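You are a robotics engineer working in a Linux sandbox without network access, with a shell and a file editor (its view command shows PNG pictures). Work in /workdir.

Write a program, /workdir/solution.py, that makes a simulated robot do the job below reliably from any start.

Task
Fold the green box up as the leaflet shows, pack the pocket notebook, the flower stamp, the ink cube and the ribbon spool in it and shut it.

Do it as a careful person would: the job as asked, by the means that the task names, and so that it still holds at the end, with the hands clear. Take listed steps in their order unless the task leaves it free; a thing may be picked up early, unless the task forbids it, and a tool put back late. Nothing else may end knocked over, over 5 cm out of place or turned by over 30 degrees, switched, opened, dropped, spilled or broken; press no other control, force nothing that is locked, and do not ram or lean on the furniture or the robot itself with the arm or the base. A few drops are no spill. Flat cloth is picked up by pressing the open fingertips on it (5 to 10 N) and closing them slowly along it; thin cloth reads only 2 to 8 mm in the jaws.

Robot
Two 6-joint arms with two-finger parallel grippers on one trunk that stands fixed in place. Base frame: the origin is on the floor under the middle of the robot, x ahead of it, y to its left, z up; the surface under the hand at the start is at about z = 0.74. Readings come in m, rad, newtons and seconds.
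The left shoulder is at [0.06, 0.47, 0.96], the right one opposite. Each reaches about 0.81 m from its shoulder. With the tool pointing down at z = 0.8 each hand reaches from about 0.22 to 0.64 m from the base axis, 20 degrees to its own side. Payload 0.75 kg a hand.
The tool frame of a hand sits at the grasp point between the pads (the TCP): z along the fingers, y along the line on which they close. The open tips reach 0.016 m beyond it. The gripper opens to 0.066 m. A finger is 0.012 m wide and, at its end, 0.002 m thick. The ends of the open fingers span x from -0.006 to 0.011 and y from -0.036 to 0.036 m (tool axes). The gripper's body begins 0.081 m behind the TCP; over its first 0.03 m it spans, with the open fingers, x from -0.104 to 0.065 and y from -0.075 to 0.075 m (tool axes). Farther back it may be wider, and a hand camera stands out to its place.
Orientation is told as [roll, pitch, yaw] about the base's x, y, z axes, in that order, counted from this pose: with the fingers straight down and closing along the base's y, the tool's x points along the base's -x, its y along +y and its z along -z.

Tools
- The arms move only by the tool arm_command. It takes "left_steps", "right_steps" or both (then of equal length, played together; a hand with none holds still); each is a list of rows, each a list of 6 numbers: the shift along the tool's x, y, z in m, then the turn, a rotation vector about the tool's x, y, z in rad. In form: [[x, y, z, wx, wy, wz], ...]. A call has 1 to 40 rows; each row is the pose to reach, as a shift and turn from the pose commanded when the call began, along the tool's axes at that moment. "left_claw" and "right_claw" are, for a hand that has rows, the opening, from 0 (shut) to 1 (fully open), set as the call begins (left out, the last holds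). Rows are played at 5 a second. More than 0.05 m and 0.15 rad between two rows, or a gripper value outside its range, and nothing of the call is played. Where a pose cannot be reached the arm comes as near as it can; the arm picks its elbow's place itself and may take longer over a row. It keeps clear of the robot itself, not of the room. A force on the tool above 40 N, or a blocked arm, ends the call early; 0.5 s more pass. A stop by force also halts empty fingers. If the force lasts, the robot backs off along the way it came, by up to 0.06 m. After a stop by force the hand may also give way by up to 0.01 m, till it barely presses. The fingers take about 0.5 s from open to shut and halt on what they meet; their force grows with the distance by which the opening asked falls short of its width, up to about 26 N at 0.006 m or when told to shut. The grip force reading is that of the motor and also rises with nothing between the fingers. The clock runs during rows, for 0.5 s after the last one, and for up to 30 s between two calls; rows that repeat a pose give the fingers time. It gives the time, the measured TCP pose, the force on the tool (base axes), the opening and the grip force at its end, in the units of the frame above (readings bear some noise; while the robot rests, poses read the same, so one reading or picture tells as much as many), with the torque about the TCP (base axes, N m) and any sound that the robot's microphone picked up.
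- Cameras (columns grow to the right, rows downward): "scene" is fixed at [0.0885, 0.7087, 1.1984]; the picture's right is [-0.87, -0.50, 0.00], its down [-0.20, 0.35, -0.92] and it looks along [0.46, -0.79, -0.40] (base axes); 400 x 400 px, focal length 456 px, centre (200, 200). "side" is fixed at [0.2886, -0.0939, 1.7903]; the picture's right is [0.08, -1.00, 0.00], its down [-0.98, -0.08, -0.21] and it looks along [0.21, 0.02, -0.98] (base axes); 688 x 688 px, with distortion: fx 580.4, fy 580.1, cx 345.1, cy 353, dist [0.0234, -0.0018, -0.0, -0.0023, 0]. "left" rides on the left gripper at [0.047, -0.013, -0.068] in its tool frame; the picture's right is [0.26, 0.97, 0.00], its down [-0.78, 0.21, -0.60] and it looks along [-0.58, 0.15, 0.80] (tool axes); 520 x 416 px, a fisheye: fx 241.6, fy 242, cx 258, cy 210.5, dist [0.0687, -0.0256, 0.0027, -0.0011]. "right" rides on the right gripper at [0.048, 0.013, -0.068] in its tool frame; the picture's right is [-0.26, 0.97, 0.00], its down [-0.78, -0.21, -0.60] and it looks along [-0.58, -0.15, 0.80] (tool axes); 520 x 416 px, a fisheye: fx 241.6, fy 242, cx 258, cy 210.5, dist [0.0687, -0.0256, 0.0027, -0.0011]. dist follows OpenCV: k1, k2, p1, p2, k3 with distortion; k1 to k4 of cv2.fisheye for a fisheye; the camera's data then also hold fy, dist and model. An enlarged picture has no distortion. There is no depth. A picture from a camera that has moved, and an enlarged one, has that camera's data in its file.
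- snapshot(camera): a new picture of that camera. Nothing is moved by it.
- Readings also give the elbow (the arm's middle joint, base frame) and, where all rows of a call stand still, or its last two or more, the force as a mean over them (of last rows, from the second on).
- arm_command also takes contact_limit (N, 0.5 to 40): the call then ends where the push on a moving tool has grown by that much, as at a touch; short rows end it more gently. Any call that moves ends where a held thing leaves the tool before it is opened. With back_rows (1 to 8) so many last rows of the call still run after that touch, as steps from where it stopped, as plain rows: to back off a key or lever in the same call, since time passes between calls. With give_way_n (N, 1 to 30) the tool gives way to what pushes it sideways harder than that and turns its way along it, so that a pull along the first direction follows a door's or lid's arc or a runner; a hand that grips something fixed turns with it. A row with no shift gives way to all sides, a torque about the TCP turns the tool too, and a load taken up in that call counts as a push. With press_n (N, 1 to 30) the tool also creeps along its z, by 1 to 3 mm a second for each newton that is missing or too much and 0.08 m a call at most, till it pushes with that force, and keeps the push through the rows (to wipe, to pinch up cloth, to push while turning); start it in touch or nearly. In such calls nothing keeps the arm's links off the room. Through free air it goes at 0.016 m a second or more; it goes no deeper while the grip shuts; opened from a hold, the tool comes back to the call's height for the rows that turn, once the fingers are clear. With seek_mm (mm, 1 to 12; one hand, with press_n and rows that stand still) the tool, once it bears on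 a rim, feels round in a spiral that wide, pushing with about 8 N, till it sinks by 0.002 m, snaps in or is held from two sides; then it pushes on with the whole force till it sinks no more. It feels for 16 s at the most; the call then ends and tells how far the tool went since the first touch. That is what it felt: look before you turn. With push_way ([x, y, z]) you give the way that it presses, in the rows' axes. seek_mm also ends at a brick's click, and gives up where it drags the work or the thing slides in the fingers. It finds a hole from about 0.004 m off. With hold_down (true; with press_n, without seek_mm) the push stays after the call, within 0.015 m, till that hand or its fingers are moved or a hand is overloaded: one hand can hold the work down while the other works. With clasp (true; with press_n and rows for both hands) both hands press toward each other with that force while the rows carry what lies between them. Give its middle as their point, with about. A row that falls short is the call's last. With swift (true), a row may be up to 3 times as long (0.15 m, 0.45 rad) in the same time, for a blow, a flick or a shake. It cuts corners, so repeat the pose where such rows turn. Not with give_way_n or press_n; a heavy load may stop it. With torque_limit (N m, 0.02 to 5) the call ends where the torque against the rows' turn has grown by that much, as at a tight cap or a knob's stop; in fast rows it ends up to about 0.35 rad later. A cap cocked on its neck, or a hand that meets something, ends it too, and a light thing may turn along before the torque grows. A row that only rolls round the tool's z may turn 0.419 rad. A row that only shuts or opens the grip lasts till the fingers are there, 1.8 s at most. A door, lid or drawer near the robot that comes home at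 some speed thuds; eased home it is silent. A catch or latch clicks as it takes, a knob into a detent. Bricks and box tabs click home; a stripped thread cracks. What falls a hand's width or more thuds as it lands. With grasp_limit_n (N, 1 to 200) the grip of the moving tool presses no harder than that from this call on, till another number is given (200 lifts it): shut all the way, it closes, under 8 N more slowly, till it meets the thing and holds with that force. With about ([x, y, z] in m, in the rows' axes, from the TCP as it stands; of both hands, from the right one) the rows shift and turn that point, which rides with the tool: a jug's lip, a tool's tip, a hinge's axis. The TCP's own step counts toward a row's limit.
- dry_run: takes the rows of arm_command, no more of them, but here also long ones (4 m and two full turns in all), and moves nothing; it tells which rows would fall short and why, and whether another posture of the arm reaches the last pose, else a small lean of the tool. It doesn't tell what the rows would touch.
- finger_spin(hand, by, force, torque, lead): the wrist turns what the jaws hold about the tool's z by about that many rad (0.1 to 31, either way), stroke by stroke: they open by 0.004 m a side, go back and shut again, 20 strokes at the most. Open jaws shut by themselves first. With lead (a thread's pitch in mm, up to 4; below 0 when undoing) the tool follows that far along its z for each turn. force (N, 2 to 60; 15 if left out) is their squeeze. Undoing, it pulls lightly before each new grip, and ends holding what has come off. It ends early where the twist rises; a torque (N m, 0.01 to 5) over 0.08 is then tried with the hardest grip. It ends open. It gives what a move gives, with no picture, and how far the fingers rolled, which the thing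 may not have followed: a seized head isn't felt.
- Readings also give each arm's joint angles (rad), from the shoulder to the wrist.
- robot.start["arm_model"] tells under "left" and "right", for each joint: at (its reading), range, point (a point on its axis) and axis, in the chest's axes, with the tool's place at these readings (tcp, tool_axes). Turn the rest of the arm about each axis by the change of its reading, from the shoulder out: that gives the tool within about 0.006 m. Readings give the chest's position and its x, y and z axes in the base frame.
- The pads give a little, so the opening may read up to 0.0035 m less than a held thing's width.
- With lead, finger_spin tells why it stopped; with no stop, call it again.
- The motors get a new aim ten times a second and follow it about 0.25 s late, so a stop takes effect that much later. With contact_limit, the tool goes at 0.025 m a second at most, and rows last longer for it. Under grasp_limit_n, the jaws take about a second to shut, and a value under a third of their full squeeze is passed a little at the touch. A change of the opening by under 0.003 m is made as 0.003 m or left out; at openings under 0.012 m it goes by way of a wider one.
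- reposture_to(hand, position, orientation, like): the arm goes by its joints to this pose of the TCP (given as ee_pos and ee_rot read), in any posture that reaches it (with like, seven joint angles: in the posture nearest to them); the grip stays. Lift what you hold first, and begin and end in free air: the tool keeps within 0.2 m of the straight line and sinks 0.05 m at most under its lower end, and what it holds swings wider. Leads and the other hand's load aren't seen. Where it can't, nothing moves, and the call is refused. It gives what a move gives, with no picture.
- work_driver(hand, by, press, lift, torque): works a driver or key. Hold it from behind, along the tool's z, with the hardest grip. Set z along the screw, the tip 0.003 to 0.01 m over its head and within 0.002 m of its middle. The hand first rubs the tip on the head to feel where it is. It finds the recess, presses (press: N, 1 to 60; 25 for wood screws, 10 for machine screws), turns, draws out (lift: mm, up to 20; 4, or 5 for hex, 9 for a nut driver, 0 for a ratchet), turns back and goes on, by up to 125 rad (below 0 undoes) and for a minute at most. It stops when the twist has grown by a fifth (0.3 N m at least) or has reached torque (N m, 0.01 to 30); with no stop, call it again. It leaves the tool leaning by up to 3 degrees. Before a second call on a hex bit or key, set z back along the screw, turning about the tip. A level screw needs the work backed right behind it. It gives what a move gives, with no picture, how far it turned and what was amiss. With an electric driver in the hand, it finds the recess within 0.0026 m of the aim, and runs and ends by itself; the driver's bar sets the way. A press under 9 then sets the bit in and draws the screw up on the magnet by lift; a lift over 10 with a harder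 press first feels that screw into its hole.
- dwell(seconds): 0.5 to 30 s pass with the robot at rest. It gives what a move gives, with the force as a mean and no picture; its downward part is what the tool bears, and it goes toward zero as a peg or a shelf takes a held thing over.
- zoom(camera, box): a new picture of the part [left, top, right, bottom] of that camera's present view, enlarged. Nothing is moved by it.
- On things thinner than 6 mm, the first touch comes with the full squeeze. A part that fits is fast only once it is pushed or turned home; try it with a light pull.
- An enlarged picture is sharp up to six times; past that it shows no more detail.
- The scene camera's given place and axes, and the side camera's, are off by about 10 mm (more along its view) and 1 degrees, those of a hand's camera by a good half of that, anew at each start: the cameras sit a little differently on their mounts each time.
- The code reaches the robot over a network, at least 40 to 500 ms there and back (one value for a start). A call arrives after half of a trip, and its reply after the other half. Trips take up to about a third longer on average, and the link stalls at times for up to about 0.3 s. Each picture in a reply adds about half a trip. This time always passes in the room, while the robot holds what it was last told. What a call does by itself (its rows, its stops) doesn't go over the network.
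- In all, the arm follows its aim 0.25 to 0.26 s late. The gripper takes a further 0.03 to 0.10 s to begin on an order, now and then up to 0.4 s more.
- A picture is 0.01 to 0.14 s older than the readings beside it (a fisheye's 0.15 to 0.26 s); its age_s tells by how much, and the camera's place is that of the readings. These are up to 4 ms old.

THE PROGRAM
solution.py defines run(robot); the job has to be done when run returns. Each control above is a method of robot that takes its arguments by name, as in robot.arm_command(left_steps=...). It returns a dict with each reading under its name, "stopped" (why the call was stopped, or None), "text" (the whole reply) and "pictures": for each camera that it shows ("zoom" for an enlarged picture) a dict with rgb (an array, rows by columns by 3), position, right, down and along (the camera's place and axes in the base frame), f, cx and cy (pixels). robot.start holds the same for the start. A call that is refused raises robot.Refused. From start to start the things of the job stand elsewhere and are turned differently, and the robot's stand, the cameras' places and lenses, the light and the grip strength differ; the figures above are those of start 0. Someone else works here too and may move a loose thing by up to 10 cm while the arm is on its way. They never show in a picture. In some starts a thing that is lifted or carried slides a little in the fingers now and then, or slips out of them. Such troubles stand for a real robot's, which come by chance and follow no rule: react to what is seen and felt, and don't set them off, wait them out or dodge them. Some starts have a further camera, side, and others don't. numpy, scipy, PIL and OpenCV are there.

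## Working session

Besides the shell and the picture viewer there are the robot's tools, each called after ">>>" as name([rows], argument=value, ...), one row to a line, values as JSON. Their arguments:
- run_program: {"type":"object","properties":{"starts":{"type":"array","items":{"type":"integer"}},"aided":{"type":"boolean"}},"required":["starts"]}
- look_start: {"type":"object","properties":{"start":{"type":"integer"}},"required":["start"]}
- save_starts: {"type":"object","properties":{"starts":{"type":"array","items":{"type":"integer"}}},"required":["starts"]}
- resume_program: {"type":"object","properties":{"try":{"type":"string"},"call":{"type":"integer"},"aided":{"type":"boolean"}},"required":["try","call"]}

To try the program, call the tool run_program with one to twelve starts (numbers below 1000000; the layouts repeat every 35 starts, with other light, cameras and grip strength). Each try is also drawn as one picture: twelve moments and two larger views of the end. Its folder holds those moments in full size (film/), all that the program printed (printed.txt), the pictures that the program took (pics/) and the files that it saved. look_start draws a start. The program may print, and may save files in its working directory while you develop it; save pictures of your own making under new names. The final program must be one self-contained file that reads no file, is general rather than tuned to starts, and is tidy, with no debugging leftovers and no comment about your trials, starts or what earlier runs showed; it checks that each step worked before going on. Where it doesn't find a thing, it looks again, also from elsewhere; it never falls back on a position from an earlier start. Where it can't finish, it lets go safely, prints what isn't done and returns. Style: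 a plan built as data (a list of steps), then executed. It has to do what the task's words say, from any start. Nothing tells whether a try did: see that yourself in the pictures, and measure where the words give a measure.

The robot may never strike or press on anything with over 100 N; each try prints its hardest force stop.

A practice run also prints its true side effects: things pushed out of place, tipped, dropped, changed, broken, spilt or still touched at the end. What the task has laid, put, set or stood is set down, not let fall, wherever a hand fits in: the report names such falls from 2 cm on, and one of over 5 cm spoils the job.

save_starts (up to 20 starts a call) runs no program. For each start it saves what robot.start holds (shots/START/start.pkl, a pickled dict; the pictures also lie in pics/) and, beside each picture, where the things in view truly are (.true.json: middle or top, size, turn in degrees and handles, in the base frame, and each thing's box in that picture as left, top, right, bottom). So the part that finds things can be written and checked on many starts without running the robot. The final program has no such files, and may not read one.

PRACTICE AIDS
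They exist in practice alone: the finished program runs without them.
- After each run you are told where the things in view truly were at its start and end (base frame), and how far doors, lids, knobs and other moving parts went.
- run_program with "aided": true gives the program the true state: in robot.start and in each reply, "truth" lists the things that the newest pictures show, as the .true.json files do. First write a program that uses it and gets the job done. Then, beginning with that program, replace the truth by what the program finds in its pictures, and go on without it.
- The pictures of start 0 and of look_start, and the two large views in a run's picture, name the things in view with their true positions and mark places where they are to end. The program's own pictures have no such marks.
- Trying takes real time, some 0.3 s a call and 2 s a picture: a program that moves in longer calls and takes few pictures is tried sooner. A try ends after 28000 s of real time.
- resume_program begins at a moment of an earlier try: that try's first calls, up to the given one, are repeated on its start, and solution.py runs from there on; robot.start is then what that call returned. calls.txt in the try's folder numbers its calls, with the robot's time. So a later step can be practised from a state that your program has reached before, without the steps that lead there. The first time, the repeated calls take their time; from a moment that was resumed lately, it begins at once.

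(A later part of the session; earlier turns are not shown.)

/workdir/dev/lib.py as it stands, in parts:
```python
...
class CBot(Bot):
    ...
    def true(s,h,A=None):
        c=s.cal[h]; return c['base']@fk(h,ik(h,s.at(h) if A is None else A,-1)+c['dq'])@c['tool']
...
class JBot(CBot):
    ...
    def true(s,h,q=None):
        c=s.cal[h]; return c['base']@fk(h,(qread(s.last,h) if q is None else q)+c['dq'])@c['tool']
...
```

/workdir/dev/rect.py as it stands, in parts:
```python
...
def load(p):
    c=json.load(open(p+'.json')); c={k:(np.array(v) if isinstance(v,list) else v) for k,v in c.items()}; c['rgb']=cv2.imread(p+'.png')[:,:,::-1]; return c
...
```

>>> resume_program(try="009_start0", call=16)

```text
start 0: the program ran to its end; ended at 31 s after 6 calls; force stops 0; side effects: none; picture: runs/011_start0/film.png
truly, at the start (base frame, m): green box middle [0.487, -0.109, 0.741], turned -1.0 degrees; pocket notebook middle [0.627, 0.297, 0.748], turned -35.0 degrees; green box inside top [0.487, -0.107, 0.743], turned -1.0 degrees; flower stamp middle [0.43, 0.277, 0.75], turned 10.0 degrees; ink cube middle [0.37, -0.438, 0.75], turned -88.0 degrees; ribbon spool middle [0.558, -0.429, 0.749], turned -169.0 degrees; green box left front ear middle [0.376, -0.215, 0.741], turned to -0.0 degrees (shut 90.0, open 0.0); green box left side middle [0.377, -0.108, 0.741], turned to 0.0 degrees (shut 90.0, open 0.0); green box front wall middle [0.486, -0.214, 0.741], turned to -0.0 degrees (shut 90.0, open 0.0); green box wall top middle [0.486, -0.241, 0.741], turned to -0.0 degrees (shut 90.0, open 0.0); green box inner wall middle [0.485, -0.268, 0.741], turned to 0.0 degrees (shut 90.0, open 0.0); green box left lid wing middle [0.39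, 0.101, 0.741], turned to 0.0 degrees (shut 90.0, open 0.0); green box left back ear middle [0.379, -0.003, 0.741], turned to 0.0 degrees (shut 90.0, open 0.0); green box back wall middle [0.489, -0.004, 0.741], turned to -0.0 degrees (shut 90.0, open 0.0); green box right front ear middle [0.596, -0.218, 0.741], turned to -0.0 degrees (shut 90.0, open 0.0); green box lid middle [0.49, 0.096, 0.741], turned to 0.0 degrees (shut 90.0, open 0.0)
truly, at the end (base frame, m): green box middle [0.487, -0.108, 0.741], turned -1.0 degrees; pocket notebook middle [0.627, 0.297, 0.748], turned -35.0 degrees; green box inside top [0.487, -0.106, 0.743], turned -1.0 degrees; flower stamp middle [0.43, 0.277, 0.75], turned 10.0 degrees; ink cube middle [0.37, -0.438, 0.75], turned -88.0 degrees; ribbon spool middle [0.558, -0.429, 0.749], turned -169.0 degrees; green box back wall middle [0.489, -0.002, 0.741], turned to 0.0 degrees (shut 90.0, open 0.0); green box left front ear middle [0.376, -0.213, 0.746], turned to 0.0 degrees (shut 90.0, open 0.0); green box left side middle [0.378, -0.106, 0.746], turned to 10.3 degrees (shut 90.0, open 0.0); green box lid middle [0.491, 0.098, 0.741], turned to -0.0 degrees (shut 90.0, open 0.0); green box right back ear middle [0.599, -0.005, 0.742], turned to 0.6 degrees (shut 90.0, open 0.0); green box right lid wing middle [0.591, 0.099, 0.741], turned to -0.0 degrees (shut 90.0, open 0.0); green box left back ear middle [0.38, -0.001, 0.746], turned to 0.0 degrees (shut 90.0, open 0.0); green box left lid wing middle [0.391, 0.102, 0.742], turned to 0.0 degrees (shut 90.0, open 0.0); green box right side middle [0.598, -0.11, 0.741], turned to -0.0 degrees (shut 90.0, open 0.0); green box front wall middle [0.485, -0.213, 0.742],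 turned to 0.2 degrees (shut 90.0, open 0.0)
truly, parts that move: green box left front ear turns from 90 (shut) to 0 (open) degrees: -0 at the start, -0 to -0 on the way, 0 at the end; green box left side turns from 90 (shut) to 0 (open) degrees: 0 at the start, 0 to 10.3 on the way, 10.3 at the end; green box front wall turns from 90 (shut) to 0 (open) degrees: -0 at the start, -0 to 0.2 on the way, 0.2 at the end; green box wall top turns from 90 (shut) to 0 (open) degrees: -0 at the start, -0 to -0 on the way, -0 at the end; green box inner wall turns from 90 (shut) to 0 (open) degrees: 0 at the start, 0 to 0 on the way, -0 at the end; green box left lid wing turns from 90 (shut) to 0 (open) degrees: 0 at the start, 0 to 0 on the way, 0 at the end; green box left back ear turns from 90 (shut) to 0 (open) degrees: 0 at the start, 0 to 0 on the way, 0 at the end; green box back wall turns from 90 (shut) to 0 (open) degrees: -0 at the start, -0 to -0 on the way, 0 at the end
.3]
left_wrist_torque: [0.17, 0.13, -0.08]
left_width: 0.066
left_gripper_force: 0.1
left_joint angles: [0.703, 0.752, 0.0, 1.183, 0.368, 0.639, -0.499]
left_elbow: [0.25, 0.3089, 1.1379]
right_ee_pos: [0.3359, -0.1717, 0.83]
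right_ee_rot: [0.342, 0.186, -1.627]
right_force: [5.8, 6.0, -3.7]
right_wrist_torque: [-0.12, 0.09, -0.1]
right_width: 0.066
right_gripper_force: 0.0
right_joint angles: [0.911, 0.257, 0.0, 2.136, -0.431, 0.436, 2.932]
right_elbow: [0.142, -0.3639, 1.2352]
chest position: [0.0001, -0.0001, 0.9599]
chest axes: [[1.0, 0.0, 0.0], [0.0, 1.0, 0.0], [0.0, 0.0, 1.0]]
right hand would fall short: row 1 (row 1: joint 6 at its end (1 is at the shoulder); short by 0.033 m and 0.017 rad; another posture of the arm reaches the last pose) dict_keys(['stopped', 'text', 'right hand would fall short', 'pictures'])
  TEXT 3 ['right hand out of reach, approached as far as the arm can: row 6 (row 6: joint 6 at its end (1 is at the shoulder); short by 0.009 m and 0.017 rad)']
clock: 30.6
left_ee_pos: [0.5218, 0.0256, 0.7975]
left_ee_rot: [-0.072, -0.622, -0.936]
left_force: [1.6, -0.8, 2.9]
left_wrist_torque: [0.06, 0.21, -0.04]
left_width: 0.066
left_gripper_force: 0.2
left_joint angles: [0.703, 0.876, 0.0, 1.206, 0.431, 0.506, -0.578]
left_elbow: [0.265, 0.2961, 1.1061]
right_ee_pos: [0.3392, -0.1736, 0.7909]
right_ee_rot: [0.346, 0.188, -1.619]
right_force: [1.1, 0.1, 1.1]
right_wrist_torque: [0.21, 0.02, -0.01]
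right_width: 0.004
right_gripper_force: 0.0
right_joint angles: [0.901, 0.365, 0.0, 2.154, -0.578, 0.319, 3.077]
right_elbow: [0.1611, -0.3432, 1.2187]
right hand out of reach, approached as far as the arm can: row 6 (row 6: joint 6 at its end (1 is at the shoulder); short by 0.009 m and 0.017 rad)
left joints allow a turn about the tool's z of: [2.443, -3.665]
right joints allow a turn about the tool's z of: [0.0, -6.109]
chest position: [0.0001, -0.0001, 0.9599]
chest axes: [[1.0, 0.0, 0.0], [0.0, 1.0, 0.0], [0.0, 0.0, 1.0]] dict_keys(['stopped', 'text', 'clock', 'left_ee_pos', 'left_ee_rot', 'left_force', 'left_wrist_torque', 'left_width', 'left_gripper_force', 'left_joint angles', 'left_elbow', 'right_ee_pos', 'right_ee_rot', 'right_force', 'right_wrist_torque', 'right_width', 'right_gripper_force', 'right_joint angles', 'right_elbow', 'right hand out of reach, approached as far as the arm can', "left joints allow a turn about the tool's z of", "right joints allow a turn about the tool's z of", 'chest position', 'chest axes', 'pictures'])
```

```bash
cd /workdir; ls; ls dev; wc -l dev/*.py; cat dev/lib.py
```

```text
dev
pics
runs
shots
solution.py
start0
__pycache__
cal0.pkl
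cal1.py
cal2.py
cal3.py
cal4.py
fing.py
geo.py
head.py
idn.py
lib.py
m.png
m2.png
mont.py
rect.py
tab.py
vis.py
   15 dev/cal1.py
   38 dev/cal2.py
   27 dev/cal3.py
   17 dev/cal4.py
   60 dev/fing.py
   19 dev/geo.py
    6 dev/head.py
   19 dev/idn.py
  181 dev/lib.py
   16 dev/mont.py
   24 dev/rect.py
   14 dev/tab.py
   75 dev/vis.py
  511 total
import numpy as np, cv2, pickle, time
from scipy.spatial.transform import Rotation as Rot
np.set_printoptions(precision=4,suppress=True,linewidth=200)
HANDS=('left','right')
DOWN=np.diag([-1.,1,-1])
def unit(v): v=np.array(v,float); return v/np.linalg.norm(v)
def rv(v): return Rot.from_rotvec(v).as_matrix()
def log(R): return Rot.from_matrix(R).as_rotvec()
def pose(p,R):
    T=np.eye(4); T[:3,:3]=R; T[:3,3]=p; return T
def inv(T): return pose(-T[:3,:3].T@T[:3,3],T[:3,:3].T)
def frame(z,y):
    z=unit(z); x=unit(np.cross(y,z)); return np.stack([x,np.cross(z,x),z],1)
def read_pose(r,h): return pose(r[h+'_ee_pos'],Rot.from_euler('xyz',r[h+'_ee_rot']).as_matrix()@DOWN)
def blend(A,B,t): return pose(A[:3,3]+t*(B[:3,3]-A[:3,3]),A[:3,:3]@rv(t*log(A[:3,:3].T@B[:3,:3])))
def shifted(T,d): T=T.copy(); T[:3,3]+=d; return T
SH={'left':np.array([.06,.47,.96]),'right':np.array([.06,-.47,.96])}
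class Bot:
    def __init__(s,robot,cmd=None):
        s.r=robot; s.last=robot.start; s.cmd=cmd or {h:read_pose(robot.start,h) for h in HANDS}; s.n=0; s.truth={}
        s.note(robot.start)
    def note(s,r):
        for t in (r.get('truth') or []): s.truth[t['name']]=t
    def call(s,name,**k):
        r=getattr(s.r,name)(**k); s.n+=1
        if 'left_ee_pos' in r: s.last=r
        s.note(r); return r
    def at(s,h): return read_pose(s.last,h)
    def move(s,left=None,right=None,step=0.03,turn=0.12,hold=0,**k):
        goals={h:(g if isinstance(g,list) else [g]) for h,g in (('left',left),('right',right)) if g is not None}
        rows={h:[] for h in goals}; prev={h:s.cmd[h] for h in goals}
        for i in range(max(map(len,goals.values()))):
            nx={h:g[min(i,len(g)-1)] for h,g in goals.items()}
            n=max(1,*[int(np.ceil(max(np.linalg.norm(nx[h][:3,3]-prev[h][:3,3])/step,np.linalg.norm(log(prev[h][:3,:3].T@nx[h][:3,:3]))/turn))) for h in goals])
            for h in goals: rows[h]+=[blend(prev[h],nx[h],(j+1)/n) for j in range(n)]
            prev=nx
        for h in goals: rows[h]+=[rows[h][-1]]*hold
        N=len(next(iter(rows.values())))
        for a in range(0,N,40):
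            kw=dict(k)
            for h in goals:
                I=inv(s.cmd[h]); kw[h+'_steps']=[[*map(float,(I@T)[:3,3]),*map(float,log((I@T)[:3,:3]))] for T in rows[h][a:a+40]]
            r=s.call('arm_command',**kw)
            if r['stopped']:
                print('STOPPED',r['stopped'])
                for h in goals: s.cmd[h]=s.at(h)
                return r
            for h in goals: s.cmd[h]=rows[h][a:a+40][-1]
        return r
    def repose(s,h,T,**k):
        r=s.call('reposture_to',hand=h,position=T[:3,3].tolist(),orientation=Rot.from_matrix(T[:3,:3]@DOWN).as_euler('xyz').tolist(),**k); s.cmd[h]=T; return r
    def show(s,tag=''):
        for h in HANDS:
            A=s.at(h); print(f'[{s.n}] {tag} {h} at',A[:3,3],'err mm',np.round((A[:3,3]-s.cmd[h][:3,3])*1e3,1),'deg',np.round(np.degrees(log(A[:3,:3]@s.cmd[h][:3,:3].T)),1),'F',s.last[h+'_force'],'w',s.last[h+'_width'],'q',s.last[h+'_joint angles'])
    def snap(s,c): return s.call('snapshot',camera=c)['pictures'][c]
    def zoom_at(s,cam,name,P,size):
        d=np.array(P)-cam['position']; z=d@cam['along']; u=cam['cx']+cam['f']*(d@cam['right'])/z; v=cam['cy']+cam['f']*(d@cam['down'])/z
        w=cam['f']*size/z/2; W=cam['rgb'].shape[1]; H=cam['rgb'].shape[0]; w=min(w,W/2,H/2)
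        u=np.clip(u,w,W-w); v=np.clip(v,w,H-w)
        return s.call('zoom',camera=name,box=[int(u-w),int(v-w),int(u+w),int(v+w)])['pictures']['zoom']
    def angles(s): return {k.replace('green box ',''):t['now'] for k,t in s.truth.items() if 'now' in t}
SG={'left':-1.,'right':1.}
L1=np.hypot(.06,.3); A1=np.arctan2(.06,.3); L2=.3; L3=.1997
LO=np.array([-3.054,-1.815,0.035,-3.054,-1.8326,-3.054]); HI=np.array([3.054,1.2217,3.1067,3.054,2.199,3.054])
def Rz(a): c,s=np.cos(a),np.sin(a); return np.array([[c,-s,0],[s,c,0],[0,0,1.]])
def Ry(a): c,s=np.cos(a),np.sin(a); return np.array([[c,0,s],[0,1.,0],[-s,0,c]])
def Rx(a): c,s=np.cos(a),np.sin(a); return np.array([[1.,0,0],[0,c,-s],[0,s,c]])
def fk(h,q):
    g=SG[h]; Z=Rz(g*q[0]); F=Z@Ry(q[1]+q[2]); R=F@Rz(g*q[3])@Ry(q[4])@Rz(g*q[5])
    return pose(SH[h]+L1*(Z@Ry(q[1]+A1))[:,2]+L2*F[:,2]+L3*R[:,2],R)
def ik(h,T,margin=0.05):
    g=SG[h]; d=T[:3,3]-L3*T[:3,2]-SH[h]; r=np.hypot(d[0],d[1]); c=(d@d-L1**2-L2**2)/(2*L1*L2)
    if abs(c)>0.985: return None
    e=np.arccos(c); up=np.arctan2(r,d[2])-np.arctan2(L2*np.sin(e),L1+L2*c); psi=np.arctan2(d[1],d[0])
    M=(Rz(psi)@Ry(up+e)).T@T[:3,:3]
    q=np.array([g*psi,up-A1,e+A1,g*np.arctan2(M[1,2],M[0,2]),np.arccos(np.clip(M[2,2],-1,1)),g*np.arctan2(M[2,1],-M[2,0])])
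    return q if (q>LO+margin).all() and (q<HI-margin).all() else None
def qread(r,h): return np.delete(np.array(r[h+'_joint angles']),2)
def jpath(h,A,B,n=None):
    a,b=ik(h,A,0),ik(h,B,0); n=n or max(2,int(np.abs(a-b).max()/0.1)+1)
    return [fk(h,a+(b-a)*(i+1)/n) for i in range(n)]
TIP=np.array([0.0035,0,0.016])
def tip_pose(p,z,y,off=(0,0,0)):
    R=frame(z,y); return pose(np.array(p)-R@(TIP+off),R)
class CBot(Bot):
    def __init__(s,robot,cal,cmd=None): super().__init__(robot,cmd); s.cal=cal; s.bias={h:np.zeros(3) for h in HANDS}
    def true(s,h,A=None):
        c=s.cal[h]; return c['base']@fk(h,ik(h,s.at(h) if A is None else A,-1)+c['dq'])@c['tool']
    def toread(s,h,T):
        c=s.cal[h]; q=ik(h,inv(c['base'])@T@inv(c['tool']),-1)
        assert q is not None,('unreachable',h,T)
        return fk(h,q-c['dq'])
    def tip(s,h,off=(0,0,0)): T=s.true(h); return T[:3,3]+T[:3,:3]@(TIP+off)
    def go(s,left=None,right=None,**k):
        g={h:[s.toread(h,shifted(T,s.bias[h])) for T in (p if isinstance(p,list) else [p])] for h,p in (('left',left),('right',right)) if p is not None}
        return s.move(**g,**k)
    def fly(s,left=None,right=None,**k):
        g={h:s.toread(h,T) for h,T in (('left',left),('right',right)) if T is not None}
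        n=max(len(jpath(h,s.cmd[h],T)) for h,T in g.items())
        for h in g: s.bias[h]=np.zeros(3)
        return s.move(**{h:jpath(h,s.cmd[h],T,n) for h,T in g.items()},step=0.045,turn=0.14,**k)
    def settle(s,h,T,n=3,axes=(1,1,1)):
        for i in range(n):
            e=(T[:3,3]-s.true(h)[:3,3])*axes
            if np.linalg.norm(e)<0.0008: break
            s.bias[h]=s.bias[h]+e; s.go(**{h:T},hold=1)
    def rep(s,tag,B,hands=HANDS):
        o=f'[{s.n}] {tag}'
        for h in hands: o+=f" {h[0]}:tip {np.round((inv(B)@[*s.tip(h),1])[:3]*1e3,1)} F {s.last[h+'_force']} w {s.last[h+'_width']}"
        print(o)
    def state(s,cam='side',size=0.45,P=None):
        s.truth={}
        if P is None: s.snap(cam)
        else: s.zoom_at(s.r.start['pictures'][cam] if 'pictures' in s.r.start and cam in s.r.start['pictures'] else s.cams[cam],cam,P,size)
        b=s.truth.get('green box',{})
        print(f'   [{s.n}]',b.get('centre'),b.get('yaw'),b.get('tilt'),{k:v for k,v in s.angles().items() if abs(v)>0.4})
def chain(h,q):
    g=SG[h]; Z=Rz(g*q[0]); F=Z@Ry(q[1]+q[2]); G=F@Rz(g*q[3]); R=G@Ry(q[4])@Rz(g*q[5])
    E=SH[h]+L1*(Z@Ry(q[1]+A1))[:,2]; W=E+L2*F[:,2]
    ax=np.array([[0,0,g],Z[:,1],Z[:,1],g*F[:,2],G[:,1],g*R[:,2]]); pt=np.array([SH[h],SH[h],E,W,W,W])
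    return ax,pt,E,W,R
def grav(h,q):
    ax,pt,E,W,R=chain(h,q)
    m=np.array([.79,.32,.41,.12,.6]); P=np.array([SH[h]+0.68*(E-SH[h]),E+0.35*(W-E),E+0.85*(W-E),W+0.046*R[:,2],W+0.10*R[:,2]-0.025*R[:,0]])
    d=P[None]-pt[:,None]; t=9.81*m*(ax[:,1:2]*d[...,0]-ax[:,0:1]*d[...,1])
    return (t*(np.arange(1,6)[None]>=np.arange(6)[:,None])).sum(1)
def jacv(h,q):
    ax,pt,E,W,R=chain(h,q); return np.cross(ax,W+(L3+.016)*R[:,2]-pt).T
SAG=np.array([0,2.7,1.3,23,9,20])*1e-3; BAND=np.array([1.2,1.0,7,2.7,3.3,2.2])*1e-3; BANDG=np.array([0,1.7,0,0,0,0])*1e-3
COMP=np.array([8,4,4,23,9,20])*1e-3
STD=('clock','chest','stops so far')+tuple(h+k for h in HANDS for k in ('_ee_','_force','_wrist','_width','_gripper','_joint','_elbow',' joints allow'))
class JBot(CBot):
    def __init__(s,robot,cal,state=None):
        super().__init__(robot,cal); s.log=[]; s.saved={}
        s.q={h:qread(robot.start,h) for h in HANDS}; s.dir={h:np.zeros(6) for h in HANDS}; s.trim={h:np.zeros(6) for h in HANDS}; s.F={h:np.zeros(3) for h in HANDS}
        s.cams=robot.start.get('pictures')
        if state: s.__dict__.update(state)
    def save(s,name):
        pickle.dump({k:getattr(s,k) for k in ('q','dir','trim','F','cmd','n','cams')},open(f'state_{name}.pkl','wb')); print('SAVED',name,s.n)
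    def call(s,name,**k):
        r=super().call(name,**k)
        ex=[l for l in r['text'].split('\n') if not l.startswith(STD)]
        if ex and name not in('zoom','snapshot'): print('  TEXT',s.n,ex)
        return r
    def true(s,h,q=None):
        c=s.cal[h]; return c['base']@fk(h,(qread(s.last,h) if q is None else q)+c['dq'])@c['tool']
    def joints(s,h,T):
        c=s.cal[h]; q=ik(h,inv(c['base'])@T@inv(c['tool']),-1)
        assert q is not None,('unreachable',h,T)
        return q-c['dq']
    def sync(s,h,T):
        q=s.joints(h,T); s.repose(h,fk(h,q-SAG*grav(h,q))); s.q[h]=q; s.dir[h]=np.zeros(6); s.trim[h]=np.zeros(6); s.F[h]=np.zeros(3)
    def aim(s,h,q,F):
        g=grav(h,q); s.dir[h]=np.clip(s.dir[h]+(q-s.q[h])/0.003,-1,1); s.q[h]=q
        return fk(h,q-SAG*g+(BAND+BANDG*np.abs(g))*s.dir[h]+s.trim[h]+COMP*(jacv(h,q).T@F))
    def play(s,Q,F={},**k):
        rows={}
        for h,qs in Q.items():
            F1=np.array(F.get(h,s.F[h]),float); n=len(qs); rows[h]=[s.aim(h,q,s.F[h]+(F1-s.F[h])*min(1,(i+1)/min(n,3))) for i,q in enumerate(qs)]; s.F[h]=F1
        r=s.move(**rows,step=0.049,turn=0.148,**k)
        for h in Q: s.log.append((h,s.q[h],ik(h,s.cmd[h],-1),qread(s.last,h),s.dir[h],s.F[h],s.last[h+'_force'],s.last[h+'_wrist_torque']))
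        return r
    def go(s,left=None,right=None,F={},step=0.012,turn=0.07,**k):
        goals={h:(g if isinstance(g,list) else [g]) for h,g in (('left',left),('right',right)) if g is not None}
        Q={h:[] for h in goals}; prev={h:s.true(h,s.q[h]) for h in goals}
        for i in range(max(map(len,goals.values()))):
            nx={h:g[min(i,len(g)-1)] for h,g in goals.items()}
            n=max(1,*[int(np.ceil(max(np.linalg.norm(nx[h][:3,3]-prev[h][:3,3])/step,np.linalg.norm(log(prev[h][:3,:3].T@nx[h][:3,:3]))/turn))) for h in goals])
            for h in goals: Q[h]+=[s.joints(h,blend(prev[h],nx[h],(j+1)/n)) for j in range(n)]
            prev=nx
        return s.play(Q,F,**k)
    def fly(s,left=None,right=None,**k):
        g={h:s.joints(h,T) for h,T in (('left',left),('right',right)) if T is not None}
        n=max(int(np.abs(q-s.q[h]).max()/0.09)+1 for h,q in g.items())
        return s.play({h:[s.q[h]+(q-s.q[h])*(i+1)/n for i in range(n)] for h,q in g.items()},{h:np.zeros(3) for h in g},**k)
    def settle(s,h,n=3,tol=0.0012):
        for i in range(n):
            e=s.q[h]-qread(s.last,h)
            if np.linalg.norm(jacv(h,s.q[h])@e)<tol: break
            s.dir[h]=np.where(np.abs(e)>0.002,np.sign(e),s.dir[h]); s.trim[h]=s.trim[h]+0.7*e*(np.abs(e)>0.001); s.play({h:[s.q[h]]*2})
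    def claw(s,h,w,rows=4,**k): return s.play({h:[s.q[h]]*rows},**{h+'_claw':float(np.clip(w/0.066,0,1))},**k)
```

```bash
cd /workdir; cat dev/head.py; cat solution.py; cat dev/vis.py; cat dev/fing.py
```

```text
from lib import *
def begin(robot,state=None):
    cal=pickle.load(open('/workdir/dev/cal0.pkl','rb')); B=shifted(cal['B'],[0,0,-0.0029])
    b=JBot(robot,cal,pickle.load(open('/workdir/runs/'+state,'rb')) if state else None); b.B=B
    return b,B
def tpB(B,p,z,y,off=(0,0,0)): return B@tip_pose(np.array(p)/1e3,z,y,off)
import sys
sys.path.insert(0,'/workdir/dev')
from head import *
def run(robot):
    b,B=begin(robot); b.cams=pickle.load(open('/workdir/shots/0/start.pkl','rb'))['pictures']
    h='right'
    H=lambda z:tpB(B,[30,125,z],[0.3,-0.55,-1],[1,0.545,0])
    W=lambda x,z:tpB(B,[x,-50,z],[0.4,0.2,-1],[1,0,0.4])
    b.sync('left',H(100)); b.sync('right',W(-150,80)); print(b.last['text'])
    T=fk(h,b.joints(h,W(-145,3))); D=inv(b.cmd[h])@T
    r=robot.dry_run(right_steps=[[*D[:3,3],*log(D[:3,:3])]]); print(r['text'],r.keys())
    r=b.go(left=H(3),right=W(-145,3),right_claw=0); print(r['text'], r.keys()); b.snap('side'); b.snap('scene')
import numpy as np, cv2
from lib import *
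from scipy.ndimage import map_coordinates
HALF=[(0,-180),(30,-180),(32,-182.8),(63,-182.8),(65,-180),(80.7,-180),(83.5,-135.2),(83.5,-128.6),(88,-128.6),(88,-90),(86.5,-81.6),(86.5,-78.3),(89.8,-78.3),(89.8,-137.8),(121.3,-137.8),(131.8,-118),(131.8,-78.3),(133.5,-78.3),(133.5,78.3),(131.8,78.3),(131.8,113),(121.3,132.5),(89.8,132.5),(89.8,78.3),(86.5,78.3),(86.5,128.6),(82.1,128.6),(82.1,135),(89.5,136.7),(97.3,141.5),(105.4,150.2),(113.5,163),(121.3,178),(121.3,260),(82.6,275.3),(82.6,281.7),(77,281.7),(65.7,320.5),(0,320.5)]
OUT=np.array(HALF[1:-1]+[(-x,y) for x,y in HALF[-2:0:-1]])/1e3
def cam_pose(c): return pose(c['position'],Rot.from_matrix(np.stack([c['right'],c['down'],c['along']],1)).as_matrix())
def project(c,P,T=None):
    T=cam_pose(c) if T is None else T
    d=(P-T[:3,3])@T[:3,:3]; m=c.get('model'); k=c.get('dist')
    if m=='fisheye':
        r=np.hypot(d[...,0],d[...,1])+1e-12; t=np.minimum(np.arctan2(r,d[...,2]),1.5); t2=t*t
        s=t*(1+t2*(k[0]+t2*(k[1]+t2*(k[2]+t2*k[3]))))/r; x,y=d[...,0]*s,d[...,1]*s
    else:
        z=np.maximum(d[...,2],1e-3); x,y=d[...,0]/z,d[...,1]/z
        if k is not None:
            r2=np.minimum(x*x+y*y,2); g=1+r2*(k[0]+r2*(k[1]+r2*k[4]))
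            x,y=x*g+2*k[2]*x*y+k[3]*(r2+2*x*x),y*g+k[2]*(r2+2*y*y)+2*k[3]*x*y
    return np.stack([c['cx']+c['f']*x-.5,c['cy']+c.get('fy',c['f'])*y-.5],-1)
def edge_points(poly,step=0.005,minlen=0.008):
    P=[];N=[]
    for a,b in zip(poly,np.roll(poly,-1,0)):
        L=np.linalg.norm(b-a)
        if L<minlen: continue
        n=max(1,int((L-0.004)/step)); t=(b-a)/L
        for s in (np.arange(n)+.5)/n*(L-0.004)+0.002: P.append(a+s*t); N.append([t[1],-t[0]])
    return np.array(P),np.array(N)
EP,EN=edge_points(OUT)
keep=~((np.abs(np.abs(EP[:,0])-0.088)<0.003)&(np.abs(EP[:,1])<0.129)); EP,EN=EP[keep],EN[keep]
EP=np.c_[EP,np.full(len(EP),0.0)]; EN=np.c_[EN,np.zeros(len(EN))]
def feats(c):
    if 'green' not in c:
        im=c['rgb'].astype(np.float32); s=im.sum(-1)
        bright=s>np.percentile(s,60); k=np.median(im[...,1][bright]/(im[...,0][bright]+1))
        k=np.clip(k,0.8,1.2)
        g=im[...,1]-k*im[...,0]; c['green']=cv2.GaussianBlur(g,(0,0),0.6); c['lum']=cv2.GaussianBlur(s/3,(0,0),0.6)
        c['mask']=cv2.GaussianBlur(g/(s/3+20),(0,0),1.0)>0.2
    return c
def samp(im,uv): return map_coordinates(im,[uv[...,1],uv[...,0]],order=1,mode='nearest')
def measure(c,T,P,N,rng):
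    feats(c); uv=project(c,P,T); tan=project(c,P+1e-3*np.cross([0,0,1],N),T)-uv; n=np.stack([tan[:,1],-tan[:,0]],1); n/=np.linalg.norm(n,axis=1,keepdims=True)+1e-12
    n*=np.sign(((project(c,P+1e-3*N,T)-uv)*n).sum(1))[:,None]
    s=np.arange(-rng-4,rng+4.01,0.5); q=uv[:,None]+s[None,:,None]*n[:,None]
    g=samp(c['green'],q); l=samp(c['lum'],q); m=samp(c['mask'].astype(np.float32),q)
    k=6; ins,out=g[:,:-2*k-4],g[:,2*k+4:]; mid=s[k+2:-k-2]
    H,W=c['green'].shape
    valid=(m[:,2:-2*k-2]>0.9)&(m[:,2*k+2:-2]<0.1)&(l[:,2*k+4:]>1.15*l[:,:-2*k-4])
    drop=g[:,k:-k-4]-g[:,k+4:-k]
    score=np.where(valid,drop*(1-0.5*np.abs(mid)/rng),-1); j=score.argmax(1); i=np.arange(len(P)); ok=score[i,j]>3
    w=g[i[:,None],j[:,None]+np.arange(2*k+5)]; hi,lo=w[:,1:4].mean(1),w[:,-4:-1].mean(1)
    frac=np.clip((w[:,4:-4]-lo[:,None])/(hi-lo+1e-6)[:,None],-.2,1.2)
    off=mid[j]+(frac.sum(1)-frac.shape[1]/2)*0.5
    tgt=uv+off[:,None]*n; ok&=(tgt[:,0]>4)&(tgt[:,0]<W-5)&(tgt[:,1]>4)&(tgt[:,1]<H-5)
    return ok,tgt,n
def nudge(T,x): return T@pose(x[:3],rv(x[3:]))
def fit_cam(c,B,T=None,ranges=(30,30,20,12,6,3,3)):
    T=cam_pose(c) if T is None else T; P=EP@B[:3,:3].T+B[:3,3]; N=EN@B[:3,:3].T
    for rng in ranges:
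        ok,tgt,n=measure(c,T,P,N,rng); x=np.zeros(6)
        f=lambda x:((project(c,P[ok],nudge(T,x))-tgt[ok])*n[ok]).sum(1)
        for it in range(5):
            r=f(x); J=np.stack([(f(x+1e-5*e)-r)/1e-5 for e in np.eye(6)],1); sg=max(rng/4/(1+it*.5),0.5); w=1/(1+(r/sg)**2)
            Hs=J.T@(J*w[:,None]); x-=np.linalg.solve(Hs+np.diag([1/0.01**2]*3+[1/0.05**2]*3)*sg**2*(rng>5),J.T@(w*r))
        T=nudge(T,x); r=f(x)
    inl=np.abs(r)<1
    return T,dict(n=int(inl.sum()),tot=int(ok.sum()),rms=float(np.sqrt((r[inl]**2).mean())),H=Hs,P=P[ok][inl],tgt=tgt[ok][inl],nrm=n[ok][inl],idx=np.nonzero(ok)[0][inl],r=r[inl])
def draw(c,T,B,scale=1):
    im=np.ascontiguousarray(c['rgb'][:,:,::-1]); im=cv2.resize(im,None,fx=scale,fy=scale,interpolation=cv2.INTER_CUBIC)
    for u,v in (project(c,EP@B[:3,:3].T+B[:3,3],T)+.5)*scale-.5:
        if abs(u)<5e3 and abs(v)<5e3: cv2.circle(im,(int(round(u)),int(round(v))),1,(0,0,255),-1)
    return im
def true_box(ts):
    d={t['name']:t for t in ts}; ref={'green box':(0,0),'green box lid':(0,205.3),'green box lid flap':(0,300.9),'green box inner wall':(0,-158.6),'green box wall top':(0,-132),'green box front wall':(0,-105.2),'green box back wall':(0,105.2),'green box left side':(-110.1,0),'green box right side':(110.1,0),'green box left front ear':(-110,-107.4),'green box right front ear':(110,-107.4),'green box left back ear':(-110,104.6),'green box right back ear':(110,104.6),'green box left lid wing':(-100,208.4),'green box right lid wing':(100,208.4)}
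    A=np.array([ref[k] for k in ref if k in d])/1e3; Bp=np.array([d[k]['centre'][:2] for k in ref if k in d])
    a=A-A.mean(0); b=Bp-Bp.mean(0); yaw=np.arctan2((a[:,0]*b[:,1]-a[:,1]*b[:,0]).sum(),(a*b).sum())
    return pose([*(Bp.mean(0)-Rz(yaw)[:2,:2]@A.mean(0)),0.7429],Rz(yaw))
import sys; sys.path.insert(0,'/workdir/dev')
from vis import *
from scipy.optimize import least_squares
# x0,x1,t,a,b,c,d,gap
FP=np.array([-0.00125,0.00832,0.00268,0.34985,0.09504,0.21472,0.39806,0.0])
def finger_points(fp,w):
    x0,x1,t,a,b,c,d,gap=fp; P=[];D=[]; zt=0.016
    for s in (-1,1):
        y=w/2+gap
        for u in np.linspace(.25,.75,5): P.append([x0+u*(x1-x0),s*y,zt]); D.append([s,0,0])
        for L in np.linspace(.002,.05,16): P.append([x0-a*L,s*(y+b*L),zt-L]); D.append([s*a,-b,s])
        for L in np.linspace(.002,.03,12): P.append([x1+c*L,s*(y+t+d*L),zt-L]); D.append([s*c,d,-s])
    return np.array(P),np.array(D,float)
def fmeasure(c,M,fp,w,rng):
    P,D=finger_points(fp,w); uv=project(c,P,M); tan=project(c,P+1e-4*D,M)-uv; n=np.stack([-tan[:,1],tan[:,0]],1); n/=np.linalg.norm(n,axis=1,keepdims=True)
    mid=project(c,P,M).reshape(2,-1,2).mean(1).repeat(len(P)//2,0); n*=np.sign(((uv-mid)*n).sum(1))[:,None]
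    if 'G' not in c: c['G']=cv2.GaussianBlur(c['rgb'][...,1].astype(np.float32),(0,0),0.7)
    s=np.arange(-rng-4,rng+4.01,0.5); g=samp(c['G'],uv[:,None]+s[None,:,None]*n[:,None]); k=6; mid=s[k+2:-k-2]
    ins,out=g[:,2:-2*k-2],g[:,2*k+2:-2]
    score=np.where((ins<60)&(out>1.4*ins+8),(g[:,k+4:-k]-g[:,k:-k-4])/(out+10),-1); j=score.argmax(1); i=np.arange(len(P)); ok=score[i,j]>0.1
    wv=g[i[:,None],j[:,None]+np.arange(2*k+5)]; hi,lo=wv[:,1:4].mean(1),wv[:,-4:-1].mean(1)
    frac=np.clip((wv[:,4:-4]-lo[:,None])/(hi-lo+1e-6)[:,None],-.2,1.2)
    return ok,uv+(mid[j]+(frac.sum(1)-frac.shape[1]/2)*0.5)[:,None]*n,n
SIG=np.array([.0035]*3+[.008]*3)
def fit_mount(c,M0,fp,w):
    x=np.zeros(6); P,_=finger_points(fp,w)
    for rng in (30,25,15,8,4,3):
        ok,tgt,n=fmeasure(c,nudge(M0,x),fp,w,rng); sg=max(rng/5,0.5)
        s=least_squares(lambda x:np.r_[((project(c,P[ok],nudge(M0,x))-tgt[ok])*n[ok]).sum(1)/sg,x/SIG*0.7],x,loss='cauchy',x_scale=SIG); x=s.x
    return x,ok,tgt,n,s.fun[:-6]*sg
if __name__=='__main__':
    V=[]
    for s in range(35):
        st=pickle.load(open(f'shots/{s}/start.pkl','rb'))
        for h in HANDS:
            c=st['pictures'][h]; V.append(dict(c=c,M=inv(read_pose(st,h))@cam_pose(c),w=st[h+'_width'],h=h))
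    print(V[0]['M'],V[2]['M'],V[1]['M'],V[0]['c']['f'],V[2]['c']['f'],V[2]['c']['dist'])
    fp=FP.copy()
    for rnd in range(3):
        for v in V: v['x'],v['ok'],v['tgt'],v['n'],v['r']=fit_mount(v['c'],v['M'],fp,v['w'])
        print('inliers',[int((np.abs(v['r'])<0.7).sum()) for v in V])
        G=[v for v in V if (np.abs(v['r'])<1.0).sum()>45]
        for it in range(6):
            H=np.diag(1/np.array([.01]*3+[.3]*4+[.0002])**2); g=H@(fp-FP); 
            for v in G:
                f=lambda z:((project(v['c'],finger_points(z[:8],v['w'])[0][v['ok']],nudge(v['M'],z[8:]))-v['tgt'][v['ok']])*v['n'][v['ok']]).sum(1)/0.3
                z=np.r_[fp,v['x']]; r=f(z); J=np.stack([(f(z+1e-6*e)-r)/1e-6 for e in np.eye(14)],1); w=1/(1+(r/2)**2)
                A=J.T@(J*w[:,None]); b=J.T@(w*r); A[8:,8:]+=np.diag(1/SIG**2); b[8:]+=v['x']/SIG**2
                K=np.linalg.inv(A[8:,8:]); H+=A[:8,:8]-A[:8,8:]@K@A[8:,:8]; g+=b[:8]-A[:8,8:]@K@b[8:]; v['s']=(K,A,b); v['r']=r*.3
            d=-np.linalg.solve(H,g); fp=fp+d
            for v in G: K,A,b=v['s']; v['x']=v['x']-K@(b[8:]+A[8:,:8]@d)
        X=np.array([v['x'] for v in G]); r=np.concatenate([v['r'] for v in G])
        print(len(G),np.array2string(fp,precision=5,separator=','),'med res',np.median(np.abs(r)),'mean',X.mean(0),'sd',X.std(0))
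    print(V[0]['x'],V[1]['x'])
    ims=[]
    for v in V[:12]:
        im=np.ascontiguousarray(v['c']['rgb'][:,:,::-1])
        for u,w in project(v['c'],finger_points(fp,v['w'])[0],nudge(v['M'],v['x'])): cv2.circle(im,(int(round(u)),int(round(w))),1,(0,0,255),-1)
        ims.append(im)
    from mont import mont; mont(ims,4,480,'dev/m.png')
```

View /workdir/start0/pics/000_side.png

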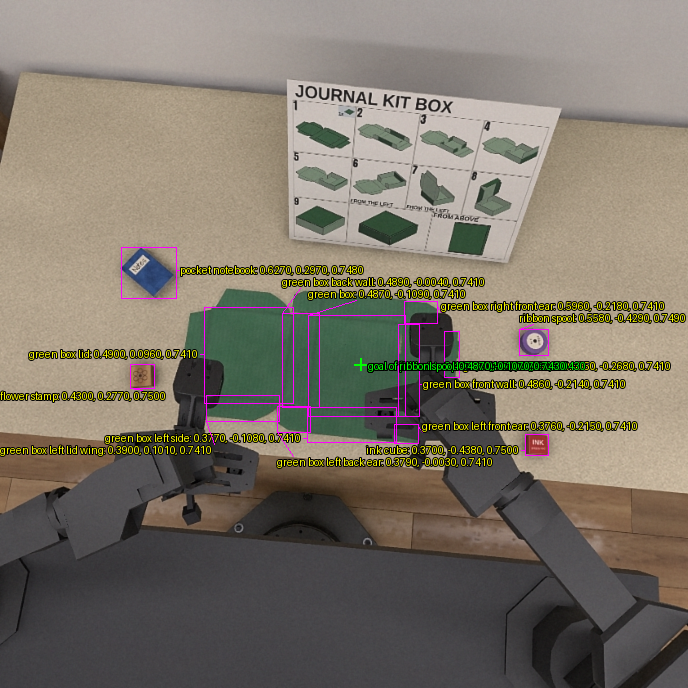

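View /workdir/start0/pics/000_scene.png

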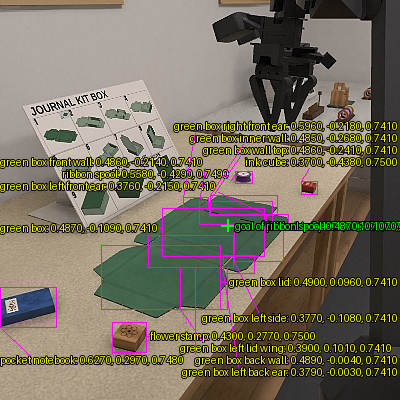

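```bash
cd /workdir; cat runs/009_start0/calls.txt | cut -c1-220 | head -40; ls runs/009_start0 runs/009_start0/film; cat dev/tab.py; python3 -c "
import json
d=json.load(open('shots/0/pics/000_side.true.json'))
for t in (d if isinstance(d,list) else d['things']): print(t)
" | cut -c1-420
```

```text
1 1.8 s reposture_to
2 3.8 s reposture_to
3 6.2 s arm_command
4 7.6 s arm_command
5 8.8 s arm_command
6 8.8 s zoom
7 9.9 s arm_command
8 16.1 s arm_command
9 18.6 s arm_command
10 18.6 s zoom
11 20.0 s arm_command
12 20.1 s zoom
13 21.5 s arm_command
14 21.6 s zoom
15 23.2 s arm_command
16 23.2 s zoom
17 33.9 s dwell
18 33.9 s zoom
runs/009_start0:
calls.txt
film
film.png
pics
printed.txt
solution.py

runs/009_start0/film:
00_0s.png
01_0s.png
02_6s.png
03_6s.png
04_16s.png
05_16s.png
06_21s.png
07_21s.png
08_34s.png
09_34s.png
10_34s.png
11_34s.png
import json,glob,pickle
import numpy as np
def things(s):
    d={}
    for f in glob.glob(f'/workdir/shots/{s}/pics/*.true.json'):
        for t in json.load(open(f))['things']: d.setdefault(t['name'],t)
    return d
if __name__=='__main__':
  for s in range(35):
    d=things(s); st=pickle.load(open(f'/workdir/shots/{s}/start.pkl','rb'))
    b=d['green box']
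    print(s,list(st['pictures']),b['centre'],b['size'],b['yaw'], 'chest',st['chest position'])
    for n,t in d.items():
        if not n.startswith('green box'): print('     ',n,t.get('centre'),t.get('size'),t.get('yaw'))
{'name': 'green box', 'centre': [0.487, -0.109, 0.741], 'size': [0.173, 0.163, 0.003], 'yaw': -1.0, 'tilt': 0, 'foot_top_z': [0.74, 0.743], 'box': [308, 315, 405, 416]}
{'name': 'pocket notebook', 'centre': [0.627, 0.297, 0.748], 'size': [0.055, 0.085, 0.016], 'yaw': -35.0, 'tilt': 0, 'foot_top_z': [0.74, 0.756], 'box': [121, 247, 176, 298]}
{'name': 'green box inside', 'top': [0.487, -0.107, 0.743], 'size': [0.146, 0.126], 'yaw': -1.0}
{'name': 'flower stamp', 'centre': [0.43, 0.277, 0.75], 'size': [0.038, 0.038, 0.02], 'yaw': 10.0, 'tilt': 0, 'foot_top_z': [0.74, 0.76], 'box': [130, 364, 154, 388]}
{'name': 'ink cube', 'centre': [0.37, -0.438, 0.75], 'size': [0.034, 0.034, 0.02], 'yaw': -88.0, 'tilt': 0, 'foot_top_z': [0.74, 0.76], 'box': [525, 434, 548, 455]}
{'name': 'ribbon spool', 'centre': [0.558, -0.429, 0.749], 'size': [0.046, 0.046, 0.018], 'yaw': -169.0, 'tilt': 0, 'foot_top_z': [0.74, 0.758], 'box': [519, 329, 548, 355]}
{'name': 'green box left front ear', 'centre': [0.376, -0.215, 0.741], 'handles': [[0.385, -0.238, 0.741]], 'moves': 'turns', 'axis': [-1.0, 0.01, 0.0], 'pivot': [0.376, -0.186, 0.741], 'now': -0.0, 'shut_open': [90.0, 0.0], 'box': [394, 424, 418, 443]}
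{'name': 'green box left side', 'centre': [0.377, -0.108, 0.741], 'moves': 'turns', 'axis': [0.01, 1.0, 0.0], 'pivot': [0.401, -0.108, 0.741], 'now': 0.0, 'shut_open': [90.0, 0.0], 'box': [307, 407, 396, 442]}
{'name': 'green box front wall', 'centre': [0.486, -0.214, 0.741], 'moves': 'turns', 'axis': [-1.0, 0.01, 0.0], 'pivot': [0.486, -0.191, 0.741], 'now': -0.0, 'shut_open': [90.0, 0.0], 'box': [398, 324, 419, 416]}
{'name': 'green box wall top', 'centre': [0.486, -0.241, 0.741], 'moves': 'turns', 'axis': [-1.0, 0.01, 0.0], 'pivot': [0.486, -0.238, 0.741], 'now': -0.0, 'shut_open': [90.0, 0.0]}
{'name': 'green box inner wall', 'centre': [0.485, -0.268, 0.741], 'handles': [[0.485, -0.283, 0.741]], 'moves': 'turns', 'axis': [-1.0, 0.01, 0.0], 'pivot': [0.486, -0.244, 0.741], 'now': 0.0, 'shut_open': [90.0, 0.0], 'box': [444, 331, 459, 377]}
{'name': 'green box left lid wing', 'centre': [0.39, 0.101, 0.741], 'handles': [[0.377, 0.111, 0.741]], 'moves': 'turns', 'axis': [0.01, 1.0, 0.0], 'pivot': [0.408, 0.097, 0.741], 'now': 0.0, 'shut_open': [90.0, 0.0], 'box': [206, 395, 279, 421]}
{'name': 'green box left back ear', 'centre': [0.379, -0.003, 0.741], 'handles': [[0.388, 0.017, 0.741]], 'moves': 'turns', 'axis': [1.0, -0.01, 0.0], 'pivot': [0.378, -0.029, 0.741], 'now': 0.0, 'shut_open': [90.0, 0.0], 'box': [277, 406, 310, 432]}
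{'name': 'green box back wall', 'centre': [0.489, -0.004, 0.741], 'moves': 'turns', 'axis': [1.0, -0.01, 0.0], 'pivot': [0.488, -0.028, 0.741], 'now': -0.0, 'shut_open': [90.0, 0.0], 'box': [282, 313, 319, 407]}
{'name': 'green box right front ear', 'centre': [0.596, -0.218, 0.741], 'handles': [[0.591, -0.241, 0.741]], 'moves': 'turns', 'axis': [-1.0, 0.01, 0.0], 'pivot': [0.597, -0.189, 0.741], 'now': -0.0, 'shut_open': [90.0, 0.0], 'box': [404, 301, 437, 323]}
{'name': 'green box lid', 'centre': [0.49, 0.096, 0.741], 'moves': 'turns', 'axis': [1.0, -0.01, 0.0], 'pivot': [0.489, 0.019, 0.741], 'now': 0.0, 'shut_open': [90.0, 0.0], 'box': [204, 307, 293, 403]}
```

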